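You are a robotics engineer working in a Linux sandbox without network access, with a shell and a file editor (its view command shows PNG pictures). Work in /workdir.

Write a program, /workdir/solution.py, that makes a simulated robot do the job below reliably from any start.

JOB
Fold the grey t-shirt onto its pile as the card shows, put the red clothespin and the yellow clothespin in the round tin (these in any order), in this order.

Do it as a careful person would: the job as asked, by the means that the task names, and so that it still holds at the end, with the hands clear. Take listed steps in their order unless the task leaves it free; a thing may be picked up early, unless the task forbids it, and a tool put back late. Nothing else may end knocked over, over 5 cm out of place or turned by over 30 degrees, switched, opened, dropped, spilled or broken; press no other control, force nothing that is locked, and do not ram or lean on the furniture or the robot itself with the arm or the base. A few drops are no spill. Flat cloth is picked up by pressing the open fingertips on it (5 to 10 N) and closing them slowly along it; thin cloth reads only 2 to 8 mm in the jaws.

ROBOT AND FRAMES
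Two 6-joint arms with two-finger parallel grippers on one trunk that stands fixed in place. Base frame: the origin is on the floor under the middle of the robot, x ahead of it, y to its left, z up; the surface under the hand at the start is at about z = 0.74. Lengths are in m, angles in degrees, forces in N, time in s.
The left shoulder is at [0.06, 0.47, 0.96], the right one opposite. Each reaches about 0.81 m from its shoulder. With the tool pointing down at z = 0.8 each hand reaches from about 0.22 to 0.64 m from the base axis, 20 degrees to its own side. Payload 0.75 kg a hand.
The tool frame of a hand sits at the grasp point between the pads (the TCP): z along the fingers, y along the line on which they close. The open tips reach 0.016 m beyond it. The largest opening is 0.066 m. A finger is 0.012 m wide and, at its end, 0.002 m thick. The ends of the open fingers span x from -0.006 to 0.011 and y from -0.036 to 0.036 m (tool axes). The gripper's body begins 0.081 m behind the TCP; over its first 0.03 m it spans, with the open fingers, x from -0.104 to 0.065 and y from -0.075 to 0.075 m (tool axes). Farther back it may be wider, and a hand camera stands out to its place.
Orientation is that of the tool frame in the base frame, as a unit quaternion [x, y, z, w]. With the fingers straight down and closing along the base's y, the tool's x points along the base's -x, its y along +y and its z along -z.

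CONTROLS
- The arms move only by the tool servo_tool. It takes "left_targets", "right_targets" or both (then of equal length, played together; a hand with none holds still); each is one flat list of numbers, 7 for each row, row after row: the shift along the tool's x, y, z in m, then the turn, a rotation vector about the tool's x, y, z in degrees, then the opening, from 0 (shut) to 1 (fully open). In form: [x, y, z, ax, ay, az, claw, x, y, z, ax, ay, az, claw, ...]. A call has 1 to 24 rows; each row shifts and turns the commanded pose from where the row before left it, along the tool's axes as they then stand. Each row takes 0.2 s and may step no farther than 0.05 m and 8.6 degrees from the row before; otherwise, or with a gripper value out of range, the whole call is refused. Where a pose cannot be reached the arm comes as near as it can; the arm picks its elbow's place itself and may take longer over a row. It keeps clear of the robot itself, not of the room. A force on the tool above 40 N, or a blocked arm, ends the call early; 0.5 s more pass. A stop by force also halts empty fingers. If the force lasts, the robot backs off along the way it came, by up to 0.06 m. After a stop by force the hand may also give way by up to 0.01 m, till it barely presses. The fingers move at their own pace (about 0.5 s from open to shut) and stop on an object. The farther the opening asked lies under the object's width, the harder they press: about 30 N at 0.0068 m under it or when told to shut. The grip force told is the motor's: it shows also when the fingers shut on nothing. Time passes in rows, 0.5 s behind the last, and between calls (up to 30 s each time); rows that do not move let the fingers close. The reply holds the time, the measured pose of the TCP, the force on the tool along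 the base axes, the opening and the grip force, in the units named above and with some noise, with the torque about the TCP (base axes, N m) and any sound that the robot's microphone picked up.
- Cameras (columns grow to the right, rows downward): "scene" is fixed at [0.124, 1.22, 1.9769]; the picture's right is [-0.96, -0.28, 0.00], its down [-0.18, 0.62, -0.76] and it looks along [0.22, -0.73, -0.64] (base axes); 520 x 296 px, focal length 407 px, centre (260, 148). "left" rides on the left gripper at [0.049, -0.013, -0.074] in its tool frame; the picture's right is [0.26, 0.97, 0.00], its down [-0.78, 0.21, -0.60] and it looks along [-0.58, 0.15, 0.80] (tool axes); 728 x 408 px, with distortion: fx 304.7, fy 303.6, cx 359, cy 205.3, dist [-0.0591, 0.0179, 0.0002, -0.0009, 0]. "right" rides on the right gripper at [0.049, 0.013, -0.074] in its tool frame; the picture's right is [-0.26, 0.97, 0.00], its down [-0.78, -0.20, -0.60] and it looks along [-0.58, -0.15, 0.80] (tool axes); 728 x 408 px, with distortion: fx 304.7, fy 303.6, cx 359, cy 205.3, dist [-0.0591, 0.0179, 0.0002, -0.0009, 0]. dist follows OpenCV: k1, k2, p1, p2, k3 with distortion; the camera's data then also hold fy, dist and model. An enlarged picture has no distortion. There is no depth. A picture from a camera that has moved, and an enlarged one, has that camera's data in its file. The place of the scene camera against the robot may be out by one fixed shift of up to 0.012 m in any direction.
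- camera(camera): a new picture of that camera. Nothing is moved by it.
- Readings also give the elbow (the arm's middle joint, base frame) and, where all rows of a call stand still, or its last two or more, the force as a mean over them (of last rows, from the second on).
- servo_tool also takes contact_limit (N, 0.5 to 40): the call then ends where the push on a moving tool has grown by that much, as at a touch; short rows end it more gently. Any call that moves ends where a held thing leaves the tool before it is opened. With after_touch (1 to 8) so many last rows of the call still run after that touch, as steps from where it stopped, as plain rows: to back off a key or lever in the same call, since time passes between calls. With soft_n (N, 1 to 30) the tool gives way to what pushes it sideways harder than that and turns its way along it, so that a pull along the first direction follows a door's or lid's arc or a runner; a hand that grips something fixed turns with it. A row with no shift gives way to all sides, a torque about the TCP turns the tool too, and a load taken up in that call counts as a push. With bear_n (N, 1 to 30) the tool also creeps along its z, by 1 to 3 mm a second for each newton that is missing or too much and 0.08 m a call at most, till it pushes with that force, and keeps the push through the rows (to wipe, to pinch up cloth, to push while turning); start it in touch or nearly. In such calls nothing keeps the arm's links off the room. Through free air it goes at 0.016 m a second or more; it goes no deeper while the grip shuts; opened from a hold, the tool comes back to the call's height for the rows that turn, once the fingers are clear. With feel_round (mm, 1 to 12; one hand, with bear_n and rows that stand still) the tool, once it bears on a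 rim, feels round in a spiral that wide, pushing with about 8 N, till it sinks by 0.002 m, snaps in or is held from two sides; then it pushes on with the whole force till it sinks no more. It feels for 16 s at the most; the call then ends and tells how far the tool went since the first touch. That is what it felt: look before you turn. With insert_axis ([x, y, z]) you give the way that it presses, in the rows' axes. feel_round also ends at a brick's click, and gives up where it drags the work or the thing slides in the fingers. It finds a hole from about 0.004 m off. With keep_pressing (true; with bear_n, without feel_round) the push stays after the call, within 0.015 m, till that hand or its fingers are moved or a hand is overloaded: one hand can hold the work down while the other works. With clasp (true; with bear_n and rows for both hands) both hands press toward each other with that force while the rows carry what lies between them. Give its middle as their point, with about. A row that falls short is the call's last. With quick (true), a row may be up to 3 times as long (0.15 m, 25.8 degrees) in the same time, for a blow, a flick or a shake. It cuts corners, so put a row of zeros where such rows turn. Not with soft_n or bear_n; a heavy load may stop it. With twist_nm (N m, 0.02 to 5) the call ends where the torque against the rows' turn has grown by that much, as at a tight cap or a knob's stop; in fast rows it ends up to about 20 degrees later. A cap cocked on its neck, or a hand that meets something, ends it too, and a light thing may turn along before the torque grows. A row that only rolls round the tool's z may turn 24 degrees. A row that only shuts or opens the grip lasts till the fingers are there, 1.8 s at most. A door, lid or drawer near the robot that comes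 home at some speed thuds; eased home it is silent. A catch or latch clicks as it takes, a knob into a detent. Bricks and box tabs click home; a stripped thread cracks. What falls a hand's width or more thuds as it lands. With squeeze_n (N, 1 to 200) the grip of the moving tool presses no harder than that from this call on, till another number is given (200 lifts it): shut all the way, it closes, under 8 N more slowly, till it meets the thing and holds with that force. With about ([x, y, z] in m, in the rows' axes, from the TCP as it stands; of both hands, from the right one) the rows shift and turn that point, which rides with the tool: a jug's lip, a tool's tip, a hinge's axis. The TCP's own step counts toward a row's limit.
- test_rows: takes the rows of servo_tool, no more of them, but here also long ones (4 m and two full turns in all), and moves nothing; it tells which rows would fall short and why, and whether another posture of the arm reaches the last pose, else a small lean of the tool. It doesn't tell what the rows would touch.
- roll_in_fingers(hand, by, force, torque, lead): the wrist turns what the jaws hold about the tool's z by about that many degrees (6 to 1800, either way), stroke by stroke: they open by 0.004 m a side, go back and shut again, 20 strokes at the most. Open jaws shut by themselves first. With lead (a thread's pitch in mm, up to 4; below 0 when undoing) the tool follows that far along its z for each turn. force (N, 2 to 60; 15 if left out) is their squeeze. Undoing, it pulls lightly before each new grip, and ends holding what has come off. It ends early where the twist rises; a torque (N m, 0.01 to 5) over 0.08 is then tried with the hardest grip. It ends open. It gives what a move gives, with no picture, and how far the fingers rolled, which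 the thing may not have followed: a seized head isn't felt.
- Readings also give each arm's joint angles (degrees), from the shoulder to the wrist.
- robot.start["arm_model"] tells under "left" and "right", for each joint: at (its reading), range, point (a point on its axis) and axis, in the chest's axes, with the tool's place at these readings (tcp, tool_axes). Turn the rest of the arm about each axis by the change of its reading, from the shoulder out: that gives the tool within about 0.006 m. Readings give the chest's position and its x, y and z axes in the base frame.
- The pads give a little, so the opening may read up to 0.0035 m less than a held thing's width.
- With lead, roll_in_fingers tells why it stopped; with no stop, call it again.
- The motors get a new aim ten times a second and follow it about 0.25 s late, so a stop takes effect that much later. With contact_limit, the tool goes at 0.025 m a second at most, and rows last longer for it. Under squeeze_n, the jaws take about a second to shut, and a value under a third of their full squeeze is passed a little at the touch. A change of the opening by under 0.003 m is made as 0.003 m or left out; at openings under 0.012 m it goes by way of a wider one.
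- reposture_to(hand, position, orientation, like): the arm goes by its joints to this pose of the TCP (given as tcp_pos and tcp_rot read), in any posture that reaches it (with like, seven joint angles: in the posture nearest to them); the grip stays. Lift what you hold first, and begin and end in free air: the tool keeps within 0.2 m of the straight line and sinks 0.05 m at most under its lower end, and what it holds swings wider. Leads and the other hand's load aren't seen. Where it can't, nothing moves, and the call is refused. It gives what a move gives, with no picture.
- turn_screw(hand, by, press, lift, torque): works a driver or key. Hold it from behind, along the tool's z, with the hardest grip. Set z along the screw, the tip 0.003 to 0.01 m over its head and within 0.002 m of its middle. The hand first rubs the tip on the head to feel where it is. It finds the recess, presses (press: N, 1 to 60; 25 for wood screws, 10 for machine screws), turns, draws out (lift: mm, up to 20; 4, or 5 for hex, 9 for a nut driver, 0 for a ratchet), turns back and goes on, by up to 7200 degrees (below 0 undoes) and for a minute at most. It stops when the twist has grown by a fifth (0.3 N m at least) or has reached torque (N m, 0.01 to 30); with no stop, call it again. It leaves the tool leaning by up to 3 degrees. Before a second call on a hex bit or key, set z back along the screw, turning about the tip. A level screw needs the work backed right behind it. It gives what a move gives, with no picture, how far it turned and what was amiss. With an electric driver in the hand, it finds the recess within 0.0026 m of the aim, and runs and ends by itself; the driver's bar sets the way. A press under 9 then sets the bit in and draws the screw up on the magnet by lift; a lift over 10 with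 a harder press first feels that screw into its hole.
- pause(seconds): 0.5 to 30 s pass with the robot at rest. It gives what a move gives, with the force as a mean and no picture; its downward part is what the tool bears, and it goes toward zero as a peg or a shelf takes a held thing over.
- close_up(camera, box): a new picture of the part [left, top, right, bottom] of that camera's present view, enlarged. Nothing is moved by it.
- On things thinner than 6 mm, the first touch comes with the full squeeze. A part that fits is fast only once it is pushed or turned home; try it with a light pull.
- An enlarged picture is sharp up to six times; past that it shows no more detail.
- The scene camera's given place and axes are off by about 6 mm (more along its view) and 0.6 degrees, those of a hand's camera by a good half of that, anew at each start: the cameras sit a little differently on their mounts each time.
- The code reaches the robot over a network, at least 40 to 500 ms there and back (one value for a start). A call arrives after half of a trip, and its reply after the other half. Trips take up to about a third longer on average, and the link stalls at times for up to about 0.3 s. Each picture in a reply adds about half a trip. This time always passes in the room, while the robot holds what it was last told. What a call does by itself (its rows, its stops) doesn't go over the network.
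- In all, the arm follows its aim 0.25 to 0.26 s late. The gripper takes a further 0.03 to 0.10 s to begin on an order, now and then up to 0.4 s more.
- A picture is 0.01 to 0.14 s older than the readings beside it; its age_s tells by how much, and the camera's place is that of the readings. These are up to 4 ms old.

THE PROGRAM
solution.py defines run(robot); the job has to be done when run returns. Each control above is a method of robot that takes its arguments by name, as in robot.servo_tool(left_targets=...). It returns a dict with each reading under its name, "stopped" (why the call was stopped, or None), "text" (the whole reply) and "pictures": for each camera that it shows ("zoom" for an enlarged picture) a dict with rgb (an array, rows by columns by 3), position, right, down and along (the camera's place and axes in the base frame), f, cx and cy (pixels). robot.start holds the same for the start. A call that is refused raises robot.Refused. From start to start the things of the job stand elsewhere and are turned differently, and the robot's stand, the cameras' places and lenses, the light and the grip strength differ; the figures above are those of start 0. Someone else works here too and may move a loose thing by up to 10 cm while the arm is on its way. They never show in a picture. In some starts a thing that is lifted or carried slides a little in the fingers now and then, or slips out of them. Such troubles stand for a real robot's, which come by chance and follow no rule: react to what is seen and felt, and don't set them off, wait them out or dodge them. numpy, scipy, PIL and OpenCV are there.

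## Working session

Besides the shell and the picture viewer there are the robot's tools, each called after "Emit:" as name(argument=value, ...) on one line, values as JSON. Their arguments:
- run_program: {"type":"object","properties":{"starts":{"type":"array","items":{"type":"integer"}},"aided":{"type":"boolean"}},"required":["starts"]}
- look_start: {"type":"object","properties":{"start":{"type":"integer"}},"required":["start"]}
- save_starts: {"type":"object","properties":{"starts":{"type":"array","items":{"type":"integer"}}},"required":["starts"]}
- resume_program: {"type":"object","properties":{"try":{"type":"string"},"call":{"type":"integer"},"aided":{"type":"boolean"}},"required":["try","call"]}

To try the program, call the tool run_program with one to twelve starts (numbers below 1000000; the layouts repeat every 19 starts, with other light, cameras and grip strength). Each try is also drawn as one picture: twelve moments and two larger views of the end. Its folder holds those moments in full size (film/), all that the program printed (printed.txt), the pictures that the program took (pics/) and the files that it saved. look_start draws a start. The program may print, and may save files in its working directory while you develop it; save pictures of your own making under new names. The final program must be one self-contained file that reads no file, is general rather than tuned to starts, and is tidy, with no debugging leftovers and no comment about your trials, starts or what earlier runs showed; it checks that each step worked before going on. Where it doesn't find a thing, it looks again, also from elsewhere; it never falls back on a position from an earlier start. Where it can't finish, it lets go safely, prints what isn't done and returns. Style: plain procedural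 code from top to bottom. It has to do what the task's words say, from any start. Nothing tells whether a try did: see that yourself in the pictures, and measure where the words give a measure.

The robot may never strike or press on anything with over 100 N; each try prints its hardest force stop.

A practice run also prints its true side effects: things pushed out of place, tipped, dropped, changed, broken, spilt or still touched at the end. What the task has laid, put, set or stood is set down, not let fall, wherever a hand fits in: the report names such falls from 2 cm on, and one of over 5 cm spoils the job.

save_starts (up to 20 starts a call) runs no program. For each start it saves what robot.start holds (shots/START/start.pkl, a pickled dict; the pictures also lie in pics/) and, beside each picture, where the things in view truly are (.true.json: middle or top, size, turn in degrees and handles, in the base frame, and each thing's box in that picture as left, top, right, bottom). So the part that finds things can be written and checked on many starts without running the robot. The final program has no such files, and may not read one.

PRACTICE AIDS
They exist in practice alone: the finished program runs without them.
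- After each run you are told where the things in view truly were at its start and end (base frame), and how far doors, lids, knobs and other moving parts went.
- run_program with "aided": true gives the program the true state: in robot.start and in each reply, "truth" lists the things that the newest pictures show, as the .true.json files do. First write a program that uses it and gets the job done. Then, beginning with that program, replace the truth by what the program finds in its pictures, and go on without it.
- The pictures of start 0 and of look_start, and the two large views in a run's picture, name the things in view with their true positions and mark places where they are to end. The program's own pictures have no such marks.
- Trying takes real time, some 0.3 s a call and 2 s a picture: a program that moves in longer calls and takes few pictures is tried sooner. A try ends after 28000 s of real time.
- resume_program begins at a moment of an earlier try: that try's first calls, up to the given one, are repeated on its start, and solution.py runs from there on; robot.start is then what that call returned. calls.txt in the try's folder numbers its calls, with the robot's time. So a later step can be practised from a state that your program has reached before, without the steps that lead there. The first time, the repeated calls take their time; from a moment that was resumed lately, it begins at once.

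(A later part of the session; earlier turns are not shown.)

```bash
cd /workdir && ls && wc -l src/*.py dev/var1.py dev/wrap.py dev/dbg.py && cat dev/var1.py dev/wrap.py dev/dbg.py
```

```text
__pycache__
dev
pics
runs
shots
solution.py
src
start0
v
  355 src/a_core.py
  308 src/b_see.py
  231 src/c_things.py
  122 src/d_cloth.py
  228 src/e_shirt.py
   23 src/f_run.py
    7 dev/var1.py
   80 dev/wrap.py
   26 dev/dbg.py
 1380 total
def variant(k):
    i = [0, 1, 2, 3, 4, 6, 7, 8, 11, 14, 15, 18, k].index(k)
    globals()["STRETCH"] = (0.012, 0.028)[i % 2]
    V.update({"far lean": (0, 35)[i // 2 % 2], "hem width": (0.6, 0.9, 0.9)[i % 3], "hem turn": (0, 0, 90)[i % 3],
              "inset": (0.008, 0.02)[i // 3 % 2], "pile lean": (0, 35)[(i + i // 4) % 2]})
    if V["hem turn"]: V["hem gap"] = 0.045
    print(STRETCH, list(V.values()))
# ---- development wrappers
LIMIT = 4800
_call2 = call
def call(name, **a):
    if time.time() - T0 > LIMIT and not S.get("over"):
        S["over"] = 1; raise RuntimeError("time")
    return _call2(name, **a)
def tr(tag=""):
    t = [t for t in S.get("truth") or [] if t["name"] == "grey t-shirt"]
    if t: note(tag, {k: v for k, v in t[0].items() if k not in ("name", "box")})
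def snap(tag, centre=(0.45, 0.0, 0.85), r=0.42):
    c = S["robot"].start["pictures"].get("scene") or S.get("scene")
    if c is None: c = call("camera", camera="scene")["pictures"]["scene"]
    S["scene"] = c
    d = (vec(*centre) - c["position"]) @ np.array([c["right"], c["down"], c["along"]]).T
    u, v, s = c["cx"] + c["f"] * d[0] / d[2], c["cy"] + c["f"] * d[1] / d[2], c["f"] * r / d[2]
    H, W = c["rgb"].shape[:2]
    box = [int(max(u - s, 0)), int(max(v - 0.75 * s, 0)), int(min(u + s, W)), int(min(v + 0.75 * s, H))]
    try:
        im = call("close_up", camera="scene", box=box)["pictures"]["zoom"]["rgb"]
        cv2.imwrite(f"{len(LOG):03d}_{tag}.jpg", im[..., ::-1])
    except S["robot"].Refused as e: note("snap refused", e)
def state(): return {k: v for k, v in S.items() if k not in ("robot", "reply", "scene")}
_find_shirt = find_shirt
def find_shirt(views, *a, **k):
    if "things" in S: keep("see", (views, state())); tr("see")
    if S.get("snaps") == 2 and len(views) == 2: snap("flat", (0.42, 0.02, 0.75), 0.26)
    return _find_shirt(views, *a, **k)
def logged(name, show=lambda r: r, after=None):
    f = globals()[name]
    def g(*a, **k):
        note(">", name)
        r = f(*a, **k)
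        note("<", name, show(r))
        if after: after()
        return r
    globals()[name] = g
_fit = fit_pattern
def fit_pattern(*a):
    f = _fit(*a); note("fit", round(heading(f["up"])), f["hem"], "gap", round(f["gap"], 4), "edge", round(f["edge"], 2), "print", round(area(a[0]["print"]), 4)); return f
_try = try_pinch
def try_pinch(grips, *a):
    t = time.time(); _try(grips, *a)
    note("pinch", a, "real", round(time.time() - t), [(h, g[0], round(S["closing"].get(h, 0)), "lean", round(np.degrees(np.arccos(min(1, -where(h)[1][2, 2])))), "op", opening(h), S["reply"][h + "_grasp_force"], "tips", fingertips(*where(h))) for h, g in grips.items()])
_move = move
def move(*way, **k):
    ok = _move(*way, **k)
    held = [h for h in HANDS if holds(h) and h in S["closing"] and S.get("snaps")]
    if held and any(h in w for w in way for h in held) and max(height(h) for h in held) > 0.15:
        p = np.mean([fingertips(*where(h)) for h in held], axis=0)
        snap("hang", (p[0], p[1], (p[2] + TABLE) / 2), 0.42 if len(held) > 1 else 0.28)
    return ok
_let_go = let_go
def let_go(*hands):
    if hands and S.get("snaps") == 2 and holds(*hands):
        p = np.mean([fingertips(*where(h)) for h in hands], axis=0); snap("release", p + (0.04, 0, 0), 0.3)
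        note("release at", [fingertips(*where(h)) for h in hands], [opening(h) for h in hands])
    _let_go(*hands)
def see_pile():
    views = [v for q in (SURVEY[6], SURVEY[7]) for v in views_from(q, ["right"])] + look_at("right", S["pile"]["middle"], 0.45)
    keep("pile", (views, state())); tr("pile"); snap("pile", at(S["pile"]["middle"], 0.78), 0.2)
def setsnaps(n): return lambda: S.update(snaps=n)
for n in ("take_corner", "take_tail", "open_out", "near_fold", "fold_far_side", "fold_hem", "box_of", "bring", "put_in_tin", "is_in_tin", "fold_shirt"): logged(n)
logged("put_on_pile", after=see_pile)
logged("clear_work_area", lambda r: S["things"], after=setsnaps(1))
_near = turn_over
def turn_over(*a):
    S["snaps"] = 2; note("> turn_over, face up", S["face up"]); r = _near(*a); note("< turn_over", r); return r
_lay = lay
def lay(*a):
    r = _lay(*a); note("lay", a, r, "apart %.3f" % hands_apart(), [(opening(h), S["reply"][h + "_force"]) for h in HANDS]); return r
_run = run
def run(robot):
    try:
        variant(startno()); _run(robot)
    except Exception:
        import traceback
        note(traceback.format_exc()); print("EXC")
    finally:
        dump()
# ---- development only
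import os, pickle, time, json
_call = call
LOG = []
T0 = time.time()
def call(name, **arguments):
    t = time.time()
    reply = _call(name, **arguments)
    LOG.append((name, arguments, {k: v for k, v in reply.items() if k != "pictures"}, time.time() - t))
    if reply.get("truth"): S["truth"] = reply["truth"]
    if reply.get("stopped") or "out of reach" in reply.get("text", ""):
        note("STOP", name, reply.get("stopped"), reply["text"][:160].replace("\n", " "), reply["text"][-200:].replace("\n", " "))
    return reply
def note(*a):
    with np.printoptions(precision=4, suppress=True, linewidth=200), open("notes.txt", "a") as f:
        print(f"#{len(LOG)} t={S['reply']['t']:.0f} real={time.time()-T0:.0f}", *a, file=f)
def keep(name, obj):
    pickle.dump(obj, open(f"{len(LOG):03d}_{name}.pkl", "wb"))
def startno():
    import re
    return int(re.search(r"start(\d+)", os.getcwd()).group(1))
def thing(name, truth=None):
    for t in truth or S["truth"]:
        if t["name"] == name: return t
def dump():
    pickle.dump(LOG, open("log.pkl", "wb"))
```

```bash
cd /workdir && cat src/a_core.py src/d_cloth.py
```

```text
import itertools

import cv2
import numpy as np
from scipy.spatial import cKDTree
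from scipy.spatial.transform import Rotation

HANDS = ("left", "right")
SIDE = {"left": 1, "right": -1}
SHOULDER = {"left": np.array([0.06, 0.47, 0.96]), "right": np.array([0.06, -0.47, 0.96])}
TABLE = 0.74
UP = np.array([0.0, 0.0, 1.0])

# What is known during one run: the robot, its last reply, the aims of the hands, the map.
S = {}


# ---------------------------------------------------------------- small geometry

def vec(*values):
    return np.array(values, float)


def at(xy, z):
    return vec(xy[0], xy[1], z)


def length(v):
    return float(np.linalg.norm(v))


def unit(v):
    return np.asarray(v, float) / max(length(v), 1e-9)


def heading(v):
    return float(np.degrees(np.arctan2(v[1], v[0])))


def toward(degrees):
    return vec(np.cos(np.radians(degrees)), np.sin(np.radians(degrees)))


def across(v):
    return vec(-v[1], v[0])


def wrap(degrees, period=360):
    return (degrees + period / 2) % period - period / 2


def spin(axis, degrees):
    """Rotation about the x, y or z axis (0, 1, 2)."""
    c, s = np.cos(np.radians(degrees)), np.sin(np.radians(degrees))
    j, k = (axis + 1) % 3, (axis + 2) % 3
    R = np.eye(3)
    R[j, j], R[j, k], R[k, j], R[k, k] = c, -s, s, c
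    return R


def tipped(R, degrees, azimuth):
    """R with a downward tool leaned so that its fingers point more toward the azimuth."""
    return spin(2, azimuth) @ spin(1, -degrees) @ spin(2, -azimuth) @ R


def tool(closing, lean=0.0, azimuth=0.0):
    """Tool pointing down, closing along the given heading, then leaned toward the azimuth."""
    return tipped(spin(2, closing - 90) @ np.diag([-1.0, 1.0, -1.0]), lean, azimuth)


def turn_between(R1, R2):
    return Rotation.from_matrix(R1.T @ R2).as_rotvec(degrees=True)


# ---------------------------------------------------------------- the arms

UPPER_ARM, FOREARM, HAND = vec(0.06, 0.0, 0.3), 0.3, 0.2
FLANGE = np.array([[0.0, 0.0, 1.0], [0.0, 1.0, 0.0], [-1.0, 0.0, 0.0]])
MIRROR = vec(-1, 1, 1, -1, 1, -1)
LOWEST_JOINTS = vec(-150, -85, 22, -110, 8, -170)
HIGHEST_JOINTS = vec(150, 68.5, 165, 110, 123, 170)


def chain(hand, q):
    """Elbow, wrist, TCP and tool axes for waist, shoulder, elbow, roll, pitch and roll angles."""
    R = spin(2, q[0])
    elbow = SHOULDER[hand] + R @ spin(1, q[1]) @ UPPER_ARM
    R = R @ spin(1, q[1] + q[2] - 90)
    wrist = elbow + FOREARM * R[:, 0]
    R = R @ spin(0, q[3]) @ spin(1, q[4])
    return elbow, wrist, wrist + HAND * R[:, 0], R @ spin(0, q[5]) @ FLANGE


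def pose_of(hand, q):
    return chain(hand, q)[2:]


def joints_for(hand, p, R):
    """Joint angles of the elbow-up posture for a pose, or None beyond the arm's length."""
    w = p - HAND * R[:, 2] - SHOULDER[hand]
    d, a, b = length(w), length(UPPER_ARM), FOREARM
    if not 0.02 < d < a + b - 1e-4:
        return None
    crank = np.arctan2(UPPER_ARM[0], UPPER_ARM[2])
    shoulder = np.arctan2(length(w[:2]), w[2]) - np.arccos((a * a + d * d - b * b) / (2 * a * d)) - crank
    elbow = np.pi - np.arccos((a * a + b * b - d * d) / (2 * a * b)) + crank
    M = (spin(2, heading(w)) @ spin(1, np.degrees(shoulder + elbow) - 90)).T @ R @ FLANGE.T
    return np.degrees([np.arctan2(w[1], w[0]), shoulder, elbow, np.arctan2(M[1, 0], -M[2, 0]),
                       np.arccos(np.clip(M[0, 0], -1, 1)), np.arctan2(M[0, 1], M[0, 2])])


def read_joints(hand, reply):
    q = np.delete(reply[hand + "_joint angles"], 2)
    return q * MIRROR if hand == "left" else q


def reaches(hand, p, R):
    q = joints_for(hand, p, R)
    if q is None:
        return False
    q = q - S["errors"][hand][:6]
    return bool(np.all(q >= LOWEST_JOINTS) and np.all(q <= HIGHEST_JOINTS))


def clears_stand(p, R):
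    """Whether the gripper's body stays off the robot's own stand."""
    x, _, z = p - 0.11 * R[:, 2]
    return p[0] > 0.21 and x > 0.255 - 0.65 * (z - 0.87)


def other(hand):
    return HANDS[hand == "left"]


def bearing(hand, p):
    return heading(np.asarray(p[:2]) - SHOULDER[hand][:2])


def within_reach(hand, p, R):
    """The pose itself, or else with the least outward lean, or else drawn in toward the shoulder."""
    inward = unit(SHOULDER[hand] + 0.1 * UP - p)
    for short in np.arange(0, 0.3, 0.004):
        for lean in range(0, 100, 1 if short == 0 else 3):
            pose = p + short * inward, tipped(R, lean, bearing(hand, p))
            if pose[0][2] + (0.07 if pose[1][2, 2] > -0.62 else 1) < TABLE + 0.14:
                break
            if reaches(hand, *pose):
                return pose
    return None


def where(hand):
    """The true pose of the TCP: the readings, corrected by the calibration."""
    reply = S["reply"]
    read = np.array(reply[hand + "_tcp_pos"]), Rotation.from_quat(reply[hand + "_tcp_rot"]).as_matrix()
    q = read_joints(hand, reply)
    (p0, R0), (p1, R1) = pose_of(hand, q), pose_of(hand, q + S["errors"][hand][:6])
    return read[0] + p1 - p0, R1 @ R0.T @ read[1]


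def fingertips(p, R):
    return p + R @ vec(0.0025, 0, 0.016)


def tcp_for(tips, R):
    return tips - R @ vec(0.0025, 0, 0.016)


def call(name, **arguments):
    reply = getattr(S["robot"], name)(**arguments)
    if "left_tcp_pos" in reply:
        S["reply"] = reply
    return reply


def take_stock(hand):
    """Go on from where the hand is measured to be."""
    reply = S["reply"]
    S["sent"][hand] = np.array(reply[hand + "_tcp_pos"]), Rotation.from_quat(reply[hand + "_tcp_rot"]).as_matrix()
    S["aim"][hand] = (*where(hand), S["aim"][hand][2])


def turning(hand, start, end, count):
    """The tool's axes between two poses: a small turn is made directly, a large one as the joints go."""
    q0, q1 = joints_for(hand, *start[:2]), joints_for(hand, *end[:2])
    turn, shares = turn_between(start[1], end[1]), np.linspace(0, 1, count + 1)
    if q0 is None or q1 is None or (length(turn) < 45 and np.abs(q1 - q0).max() < 150):
        return start[1] @ Rotation.from_rotvec(np.outer(shares, turn), degrees=True).as_matrix()
    return [pose_of(hand, q0 + f * (q1 - q0))[1] for f in shares]


def plan_leg(hand, start, end, count):
    """Poses along a straight line."""
    poses = []
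    for f, R in zip(np.arange(1, count + 1) / count, turning(hand, start, end, count)[1:]):
        pose = within_reach(hand, start[0] + f * (end[0] - start[0]), R) or (poses[-1] if poses else start)[:2]
        poses.append((*pose, start[2] + f * (end[2] - start[2])))
    return poses


def as_sent(hand, pose):
    q = joints_for(hand, *pose[:2])
    return pose[:2] if q is None else pose_of(hand, q - S["errors"][hand][:6])


def move(*way, **options):
    """Move through waypoints {hand: (position, axes, opening)}; None keeps a value.

    A waypoint may also give "rows" (at least so many) or "step" (m per row at most).
    Returns False if the robot ended the move early.
    """
    hands = [h for h in HANDS if any(h in w for w in way)]
    if not hands:
        return True
    aim, sent = dict(S["aim"]), dict(S["sent"])
    rows = []
    for w in way:
        ends, count = {}, w.get("rows", 1)
        for h in hands:
            p, R, grip = [old if new is None else new for old, new in zip(aim[h], w.get(h, (None,) * 3))]
            ends[h] = (*(within_reach(h, p, R) or aim[h][:2]), grip)
            axes = turning(h, aim[h], ends[h], 6)
            count = max(count, length(ends[h][0] - aim[h][0]) / w.get("step", 0.046),
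                        6 * max(length(turn_between(a, b)) for a, b in zip(axes, axes[1:])) / 8.2)
        for poses in zip(*[plan_leg(h, aim[h], ends[h], int(np.ceil(count - 1e-6))) for h in hands]):
            goal = {h: as_sent(h, pose) for h, pose in zip(hands, poses)}
            shift = {h: goal[h][0] - sent[h][0] for h in hands}
            turn = {h: turn_between(sent[h][1], goal[h][1]) for h in hands}
            parts = int(max(max(length(shift[h]) / 0.0495, length(turn[h]) / 8.55) for h in hands)) + 1
            for _ in range(parts):
                row = {}
                for h, pose in zip(hands, poses):
                    p, R = sent[h]
                    sent[h] = p + shift[h] / parts, R @ Rotation.from_rotvec(turn[h] / parts, degrees=True).as_matrix()
                    row[h] = [*(R.T @ shift[h] / parts), *(turn[h] / parts), np.clip(pose[2], 0, 1)], sent[h], pose
                rows.append(row)
        aim.update(ends)
    for batch in np.array_split(rows, -(-len(rows) // 24)):
        targets = {h + "_targets": [float(v) for row in batch for v in row[h][0]] for h in hands}
        reply = call("servo_tool", **targets, **options)
        for h in hands:
            _, S["sent"][h], S["aim"][h] = batch[-1][h]
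        if reply["stopped"] or "out of reach" in reply["text"]:
            for h in hands:
                take_stock(h)
            return False
    return True


def lag(hand):
    """How far the hand has come to rest short of its aim."""
    return S["aim"][hand][0] - where(hand)[0]


def posture(hand, q, grip=1.0):
    """Waypoint for joint angles that are given for the left arm."""
    return (*pose_of(hand, vec(*q) * (1 if hand == "left" else MIRROR)), grip)


# ---------------------------------------------------------------- cameras

# The open fingers in a picture of the left hand's camera; the right one sees them mirrored.
FINGERS = ([(0, 85), (290, 80), (292, 140), (157, 408), (0, 408)],
           [(425, 175), (450, 130), (660, 226), (728, 236), (728, 408), (460, 408)])
# Likely size of each error: six joint offsets (degrees), the camera's turn (degrees) and shift (m).
ERROR_SIZE = vec(1.5, 1.0, 1.0, 3, 3, 3, 0.3, 0.3, 0.3, 0.0025, 0.0025, 0.0025)


def photograph(hand):
    picture = call("camera", camera=hand)["pictures"][hand]
    clear = np.zeros(picture["rgb"].shape[:2], np.uint8)
    clear[3:-3, 3:-3] = 1
    cv2.fillPoly(clear, [np.array(finger) for finger in FINGERS], 0)
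    return {"hand": hand, "picture": picture, "joints": read_joints(hand, S["reply"]),
            "clear": clear if hand == "left" else clear[:, ::-1].copy(), "other": where(other(hand))}


def camera_pose(view, errors):
    """True place and axes (as columns: right, down, along) of the camera that took a view."""
    picture, hand, q = view["picture"], view["hand"], view["joints"]
    (p0, R0), (p1, R1) = pose_of(hand, q), pose_of(hand, q + errors[:6])
    axes = R1 @ R0.T @ np.array([picture["right"], picture["down"], picture["along"]]).T
    axes = axes @ spin(0, errors[6]) @ spin(1, errors[7]) @ spin(2, errors[8])
    return p1 + R1 @ R0.T @ (np.array(picture["position"]) - p0) + axes @ errors[9:12], axes


def pixels_of(view, points):
    """Where points of the base frame show in a view, and the camera's place."""
    picture = view["picture"]
    place, axes = camera_pose(view, S["errors"][view["hand"]])
    d = (points - place) @ axes
    x, y = np.moveaxis(d[..., :2] / np.maximum(d[..., 2:], 1e-3), -1, 0)
    r2 = np.minimum(x * x + y * y, 3.0)
    k1, k2, p1, p2, k3 = picture["dist"]
    gain = 1 + r2 * (k1 + r2 * (k2 + r2 * k3))
    u = picture["cx"] + picture["f"] * (x * gain + 2 * p1 * x * y + p2 * (r2 + 2 * x * x))
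    v = picture["cy"] + picture["fy"] * (y * gain + 2 * p2 * x * y + p1 * (r2 + 2 * y * y))
    return np.where((r2 < 3.0)[..., None], np.stack([u, v], -1) - 0.5, -1e4).astype(np.float32), place


def features(view):
    """Rays (in the camera's axes) and descriptors of the distinctive spots of a view."""
    picture = view["picture"]
    grey = cv2.cvtColor(picture["rgb"], cv2.COLOR_RGB2GRAY)
    spots, marks = cv2.SIFT_create(1200, contrastThreshold=0.015).detectAndCompute(grey, view["clear"])
    if len(spots) < 3:
        return np.zeros((3, 3)), np.zeros((3, 128), np.float32)
    K = np.array([[picture["f"], 0, picture["cx"]], [0, picture["fy"], picture["cy"]], [0, 0, 1]])
    flat = cv2.undistortPoints(np.array([[s.pt] for s in spots]) + 0.25, K, vec(*picture["dist"]))[:, 0]
    rays = np.c_[flat, np.ones(len(flat))]
    return rays / np.linalg.norm(rays, axis=1)[:, None], np.sqrt(marks / marks.sum(1, keepdims=True))


def calibrate(views):
    """Find the joint and camera errors for which the rays to the same spots meet. Returns how many do."""
    found = [features(view) for view in views]
    pairs = []
    for i, j in itertools.combinations(range(len(views)), 2):
        alike = found[i][1] @ found[j][1].T
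        best = alike.argmax(1)
        second, first = np.sqrt(np.maximum(2 - 2 * np.sort(alike, 1)[:, -2:], 0)).T
        for n in np.flatnonzero((first < 0.75 * second) & (alike.argmax(0)[best] == np.arange(len(best)))):
            pairs.append([i, j, *found[i][0][n], *found[j][0][best[n]]])
    if len(pairs) < 50:
        return 0
    pairs = np.array(pairs)
    i, j = pairs[:, :2].astype(int).T

    def misses(x):
        errors = dict(zip(HANDS, x.reshape(2, -1) * ERROR_SIZE))
        places, axes = map(np.array, zip(*[camera_pose(view, errors[view["hand"]]) for view in views]))
        a, b = np.einsum("nij,nj->ni", axes[i], pairs[:, 2:5]), np.einsum("nij,nj->ni", axes[j], pairs[:, 5:8])
        base = places[j] - places[i]
        spread = (np.cross(a, base) ** 2).sum(1) + (np.cross(b, base) ** 2).sum(1)
        return views[0]["picture"]["f"] * (np.cross(a, b) * base).sum(1) / np.sqrt(spread + 1e-12)

    x = np.zeros(2 * len(ERROR_SIZE))
    for scale in (25, 20, 15, 12, 8, 6, 4, 3, 2, 1.5, 1, 1, 0.8, 0.8, 0.8):
        miss = misses(x)
        slope = np.array([misses(x + 1e-4 * e) - miss for e in np.eye(len(x))]).T / 1e-4
        weight = 1 / (scale * (1 + (miss / scale) ** 2)) ** 2
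        x -= np.linalg.solve(slope.T @ (slope * weight[:, None]) + np.eye(len(x)), slope.T @ (weight * miss) + x)
    S["errors"] = dict(zip(HANDS, x.reshape(2, -1) * ERROR_SIZE))
    for hand in HANDS:
        q = joints_for(hand, *S["sent"][hand])
        S["aim"][hand] = (*pose_of(hand, q + S["errors"][hand][:6]), S["aim"][hand][2])
    return int(np.sum(np.abs(misses(x)) < 1.5))


def begin(robot):
    S.clear()
    S.update(robot=robot, reply=robot.start, sent={}, closing={}, aim={h: (None, None, 1.0) for h in HANDS},
             errors={h: np.zeros(len(ERROR_SIZE)) for h in HANDS})
    for hand in HANDS:
        take_stock(hand)
# ---------------------------------------------------------------- handling cloth

JOINT_STIFFNESS = vec(150, 150, 150, 50, 50, 50)


def pinch_axes(hand, xy, closing, slack):
    """Tool axes for a pinch: the closing line level and near a heading, the tool as upright as can be."""
    choices = []
    outward = xy + 0.008 * toward(bearing(hand, xy))
    for off, flip in itertools.product(range(-slack, slack + 1, 10), (0, 180)):
        turn = closing + off + flip
        for lean in sorted(range(-27, 40, 3), key=abs):
            R = tool(turn, lean, turn - 90)
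            p = tips_at(outward, 0.0, R)[0]
            if reaches(hand, p, R) and clears_stand(tips_at(xy, -0.01, R)[0], R):
                choices.append((abs(lean) + 0.3 * abs(off) + 0.12 * abs(joints_for(hand, p, R)[5]), R))
                break
    return min(choices, key=lambda choice: choice[0])[1] if choices else None


def pressing(hand, p, R, force):
    """The change of aim that makes the soft arm press its fingertips straight down."""
    q, step = joints_for(hand, p, R), 0.01
    slope = np.array([fingertips(*pose_of(hand, q + e)) - fingertips(p, R) for e in step * np.eye(6)]) / np.radians(step)
    give = slope.T @ (slope[:, 2] / JOINT_STIFFNESS)
    return -give / give[2] * np.clip(force * give[2], 0.001 * force, 0.004 * force)


def holds(*hands):
    return all(0.0012 < opening(h) < 0.02 for h in hands)


def try_pinch(grips, width, force, floor):
    axes = {h: pinch_axes(h, *grip) for h, grip in grips.items()}
    if any(R is None for R in axes.values()):
        return

    def level(above):
        return {h: tips_at(grips[h][0], floor + above, axes[h], width) for h in grips}

    way = [level(0.11)] if max(height(h) for h in grips) > floor + 0.07 else []
    if not move(*way, level(0.04), level(0.022)):
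        return
    press = {}
    for h in grips:
        p = level(0.0)[h][0]
        press[h] = p + np.clip(lag(h), -0.012, 0.012) + pressing(h, p, axes[h], force)
        S["closing"][h] = heading(axes[h][:2, 1])
    lift = dict({h: (level(0.03)[h][0], None, 0.0) for h in grips}, rows=2)
    if not move(dict({h: (press[h] + 0.002 * UP, None, None) for h in grips}, rows=3), {"rows": 1},
                dict({h: (press[h], None, 0.1) for h in grips}, rows=5), {h: (None, None, 0.0) for h in grips}, lift):
        move({h: (None, None, 0.0) for h in grips}, lift)


def pinch(grips, width=0.6, floor=0.0):
    """Press open fingertips on the cloth at {hand: (place, closing heading, slack)}, shut them slowly, lift a little."""
    for more, force in ((0.0, 6.0), (0.15, 8.0)):
        try_pinch(grips, min(width + more, 1.0), force, floor)
        grips = {h: grip for h, grip in grips.items() if not holds(h)}
        if not grips:
            return True
    return False


def held_at(hand, xy, above, lean=0.0, azimuth=0.0):
    return tips_at(xy, above, tool(S["closing"][hand], lean, azimuth))


def tips_of(hand):
    return fingertips(*where(hand))[:2]


def let_go(*hands):
    """Open the fingers and take them up out of the cloth."""
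    out = {h: S["aim"][h][0] - 0.035 * S["aim"][h][1][:, 2] for h in hands}
    move(dict({h: (S["aim"][h][0] + 0.002 * UP, None, 0.4) for h in hands}, rows=2),
         dict({h: (out[h], None, None) for h in hands}, rows=2), {h: (out[h] + 0.09 * UP, None, None) for h in hands})


def put_down():
    """Lay whatever the hands still hold onto the middle of the table, and let go."""
    hands = [h for h in HANDS if holds(h)]
    if hands and max(height(h) for h in hands) > 0.08:
        move({h: held_at(h, (0.45, 0.1 * SIDE[h] * (len(hands) - 1)), 0.3) for h in hands},
             {h: held_at(h, (0.33, 0.1 * SIDE[h] * (len(hands) - 1)), 0.02) for h in hands})
    let_go(*[h for h in HANDS if opening(h) < 0.02 or height(h) < 0.08])


def just_inside(mask, point, inset=0.022):
    """A pinch a little way in from a point of the outline."""
    inward = unit(GRID[mask & spot_of(point, 0.05)].mean(0) - point)
    return point + inset * inward, heading(inward) + 90, 90


def outermost(mask, direction):
    points = outline(mask)
    return points[np.argmax(points @ toward(direction))]


def hands_apart():
    return length(tips_of("left") - tips_of("right"))


def lay(width, depths):
    """Hang the shirt taut between both hands and draw it over the table toward the robot, which spreads it.

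    It hangs down between the two depths.
    """
    end, middle = S["spot"]

    def line(x, above):
        return {h: held_at(h, (x, middle + SIDE[h] * width / 2), above) for h in HANDS}

    knee = end + 1.35 * depths[0]
    return move(line(max(knee + 0.02, end + 1.1 * depths[1]), depths[1] + 0.03), {"rows": 2}) and holds(*HANDS) \
        and move(line(knee, depths[0]), line(end + 0.04, 0.045), dict(line(end, 0.015), rows=2)) and holds(*HANDS)


def turn_with_cloth(*hands):
    """The hands that have just taken hold are to turn as the line between the hands turns across the table."""
    for hand in hands:
        S["closing"][hand] += wrap(90 - heading(tips_of("left") - tips_of("right")))
```

```bash
cd /workdir && cat src/e_shirt.py src/f_run.py
```

```text
# ---------------------------------------------------------------- spreading the shirt

FOLDED_WIDTH = 0.208
FOLD_LINE = np.array([(FOLDED_WIDTH / 2, 0.432), (FOLDED_WIDTH / 2, 0.018)])
HEM_EDGE = [(0.05, 0.0), HEM_CORNER, (HEM_CORNER[0], 0.14)]
STRETCH = 0.02
V = {"far lean": 0, "far short": 0.015, "hem gap": 0.055, "hem width": 0.6, "inset": 0.016, "pile lean": 0}


def take_corner(shirt):
    """The left hand takes the shirt's leftmost corner; the right one first draws it within reach if need be."""
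    grip = just_inside(shirt["mask"], outermost(shirt["mask"], 85))
    if span("left", grip[0]) > 0.67:
        middle = vec(0.39, 0.07)
        if not pinch({"right": grip}):
            return False
        move({"right": held_at("right", middle + 0.02 * unit(grip[0] - middle), 0.05)},
             {"right": held_at("right", middle, 0.015)})
        let_go("right")
        shirt = see_shirt(*HANDS)
        if shirt is None:
            return False
        grip = just_inside(shirt["mask"], outermost(shirt["mask"], heading(middle - grip[0])))
    return pinch({"left": grip})


def take_tail():
    """Hang the shirt from the left hand and drag it out; the right hand takes the end that trails.

    Gives the length of cloth between the hands, or None.
    """
    if not move({"left": held_at("left", (0.42, -0.05), 0.59), "right": posture("right", ASIDE)}, {"rows": 3},
                {"left": held_at("left", (0.4, 0.33), 0.3), "right": posture("right", OVERVIEW), "step": 0.04}):
        return None
    shirt = see_shirt("right")
    if shirt is None or not holds("left"):
        return None
    tail = outermost(shirt["mask"], -90)
    if tail[1] > 0.16 or not pinch({"right": just_inside(shirt["mask"], tail)}):
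        return None
    return 0.52 - max(tail[1] - 0.05, 0)


def open_out(shirt):
    """From a heap, lay the shirt out with its collar to the left.

    Hung by a sleeve it trails the opposite hem corner; laid by these two it shows the shoulder
    over that corner; laid by shoulder and hem corner it lies open.
    """
    if not take_corner(shirt):
        return
    for _ in range(4):
        width = take_tail()
        if width is None or not lay(width, (0.24, 0.31)):
            return
        let_go("left")
        shirt = see_shirt("left")
        if shirt is None or not holds("right"):
            return
        fit = fit_pattern(shirt, range(27, 64, 3), S["spot"][0] + 0.1)
        if fit["gap"] < 0.009 and fit["edge"] > 0.3:
            S["face up"] = shows_print(shirt)
            # A loose hem corner lies on top of a shirt that is face down, and must stay clear of the held edge.
            shoulder = on_pattern(fit_part(shirt, fit, TOP_EDGE), FOLD_LINE[0] if S["face up"] else (0.18, 0.395))
            if pinch({"left": (shoulder, heading(fit["up"]) + 90, 40)}):
                lay_by_side(hands_apart(), "left")
            return
        if not pinch({"left": just_inside(shirt["mask"], outermost(shirt["mask"], 15))}):
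            return
        let_go("right")


def shows_print(shirt):
    return area(shirt["print"]) > 0.0001


def lay_by_side(width, *fresh):
    """Lay the shirt, held at a shoulder and at the hem, with its collar to the left. This turns it over."""
    turn_with_cloth(*fresh)
    laid = lay(width + STRETCH, (0.27, 0.385))
    if laid:
        S["face up"] = not S["face up"]
        let_go(*HANDS)
    return laid


# ---------------------------------------------------------------- folding

def in_pattern(fit, points):
    return (np.asarray(points) - fit["hem"]) @ np.array([-across(fit["up"]), fit["up"]]).T


def turn_over(shirt, fit):
    """Lift the shirt by its far fold line and lay it on its other face, with that side folded in."""
    parts = {"left": fit_part(shirt, fit, TOP_EDGE), "right": fit_part(shirt, fit, HEM_EDGE)}
    grips = {h: (on_pattern(parts[h], point), heading(parts[h]["up"]) + 90, 10) for h, point in zip(HANDS, FOLD_LINE)}
    return pinch(grips) and lay_by_side(length(FOLD_LINE[0] - FOLD_LINE[1]), *HANDS)


def near_fold(shirt, fit):
    """Two points of the near fold, at the hem and at the shoulder; None if it isn't straight and in its place."""
    sideways, along = in_pattern(fit, outline(shirt["mask"])).T
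    edge = (sideways < 0) & (along > 0.04) & (along < 0.41)
    if edge.sum() < 100:
        return None
    line = np.polyfit(along[edge], sideways[edge], 1)
    ends = np.array([(np.polyval(line, a), a) for a in (0.0, 0.45)])
    crooked = np.percentile(np.abs(np.polyval(line, along[edge]) - sideways[edge]), 95)
    note("near fold", ends[:, 0], crooked)
    if crooked > 0.015 or np.abs(ends[:, 0] + FOLDED_WIDTH / 2).max() > 0.035:
        return None
    return on_pattern(fit, ends)


def fold_far_side(shirt, fit, near_edge):
    """Take the far sleeve and hem corner and fold them in."""
    inward = across(unit(near_edge[1] - near_edge[0]))
    grips = {"left": (on_pattern(fit_part(shirt, fit, TOP_EDGE), (0.25, 0.355)), heading(inward) + 90, 90),
             "right": (on_pattern(fit_part(shirt, fit, HEM_EDGE), (0.157, 0.018)), heading(inward), 10)}
    if not pinch(grips):
        return False
    arms = {h: (near_edge[0] - grips[h][0]) @ inward - FOLDED_WIDTH - V["far short"] / 2 for h in HANDS}

    def swung(angle):
        c, s = toward(angle)
        return {h: held_at(h, grips[h][0] + arms[h] * (1 - c) * inward, 0.02 + 0.6 * s * arms[h],
                           V["far lean"] * angle / 180, heading(-inward)) for h in HANDS}

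    if not move(*[dict(swung(angle), step=0.03) for angle in range(45, 181, 45)]) or not holds(*HANDS):
        return False
    let_go(*HANDS)
    return True


def box_of(mask):
    """Middle, the way to the left end, length and width of the rectangle round a mask, and how well it is filled."""
    middle, size, angle = cv2.minAreaRect(outline(mask).astype(np.float32))
    turn = wrap(angle - 90, 90) + 90
    up = toward(turn)
    return {"middle": np.array(middle, float), "up": up, "length": np.ptp(outline(mask) @ up),
            "width": np.ptp(outline(mask) @ across(up)), "full": area(mask) / (size[0] * size[1])}


def end_of(mask, box, way):
    """The middle of the left (1) or right (-1) end of a folded shirt."""
    line = box["middle"] + way * np.arange(0, 0.3, CELL)[:, None] * box["up"]
    return line[value_at(mask, line)][-1]


def fold_hem(shirt):
    """Lift the hem, which draws the collar within reach, and lay it up to the collar."""
    box = box_of(shirt["mask"])
    up, hem = box["up"], end_of(shirt["mask"], box, -1)
    if not pinch({"right": (hem + 0.018 * up, heading(up) + V["hem turn"], 0)}, V["hem width"]):
        return False
    top = hem + 0.01 * up
    if not move({"right": held_at("right", top, 0.25), "left": posture("left", OVERVIEW), "step": 0.035}):
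        return False
    shirt = see_shirt("left")
    if shirt is None or not holds("right"):
        return False
    points = GRID[shirt["mask"]]
    far = np.percentile(points @ up, 99.8)
    middle = np.median(points[np.abs(points @ up - far + 0.06) < 0.02] @ across(up))
    goal = (far - V["hem gap"]) * up + middle * across(up)
    arc = [{"right": held_at("right", top + share * (goal - top), above), "step": 0.03}
           for share, above in ((0.45, 0.175), (0.8, 0.09), (1.0, 0.028))]
    if not move(*arc) or not holds("right"):
        return False
    let_go("right")
    return True


PILE_TOP, PILE_LENGTH = 0.041, 0.24


def put_on_pile(shirt):
    """Take the folded shirt by its fold, turn it over as it hangs and draw it onto the pile."""
    box = box_of(shirt["mask"])
    up, fold = box["up"], end_of(shirt["mask"], box, -1)
    if not pinch({"right": (fold + V["inset"] * up, heading(up), 0)}, width=0.75, floor=0.003):
        return False
    pile, collar = S["pile"]["middle"], S["pile"]["collar"]
    way = [{"right": held_at("right", fold + 0.08 * up, 0.17), "step": 0.035},
           {"right": held_at("right", fold + 0.1 * up, 0.33), "step": 0.035}]
    S["closing"]["right"] += wrap(heading(-collar) - heading(up))
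    way += [{"right": held_at("right", pile + 0.18 * collar, PILE_TOP + 0.29), "step": 0.035}, {"rows": 3}]
    if not move(*way) or not holds("right"):
        return False
    edge = pile - (PILE_LENGTH / 2 - 0.02) * collar
    lean = V["pile lean"], heading(collar)
    move({"right": held_at("right", pile + 0.16 * collar, PILE_TOP + 0.22), "step": 0.03},
         {"right": held_at("right", edge + 0.03 * collar, PILE_TOP + 0.04, *lean), "step": 0.03})
    move({"right": held_at("right", edge + lag("right")[:2], PILE_TOP + 0.016, *lean), "step": 0.015})
    let_go("right")
    return True


def fold_shirt():
    """Spread the shirt, fold it as the card shows and put it on its pile."""
    S["face up"], on_fold_line = False, False
    for _ in range(12):
        put_down()
        shirt = see_shirt(*HANDS)
        if shirt is None:
            return False
        fit = fit_pattern(shirt, range(70, 115, 2), S["spot"][0] + 0.08)
        S["face up"] |= shows_print(shirt)
        near_edge = on_fold_line and not S["face up"] and fit["gap"] < 0.008 and near_fold(shirt, fit)
        on_fold_line = False
        if isinstance(near_edge, np.ndarray):
            if finish_folding(shirt, fit, near_edge):
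                return True
        elif fit["gap"] < 0.014 and fit["edge"] > 0.5:
            on_fold_line = turn_over(shirt, fit)
        else:
            open_out(shirt)
    return False


def finish_folding(shirt, fit, near_edge):
    if not fold_far_side(shirt, fit, near_edge):
        return False
    shirt = see_shirt(*HANDS)
    if shirt is None or not fold_hem(shirt):
        return False
    shirt = see_shirt(*HANDS)
    return shirt is not None and put_on_pile(shirt)
# ---------------------------------------------------------------- the job

def run(robot):
    begin(robot)
    missing = survey()
    if missing:
        print("Nothing done; not found:", ", ".join(missing))
        return
    clear_work_area()
    if not fold_shirt():
        print("The shirt is not folded onto its pile.")
    put_down()
    S["heap"] = S["pile"]["mask"]
    if "tin home" in S and not bring("tin", S["tin home"]):
        print("The tin is not back in its place.")
    onto = 0.004
    for pin in PINS:
        if put_in_tin(pin, onto):
            del S["things"][pin]
            onto += 0.011
        else:
            print("The", pin, "clothespin is not in the tin.")
    rise(HANDS, 0.2)
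```

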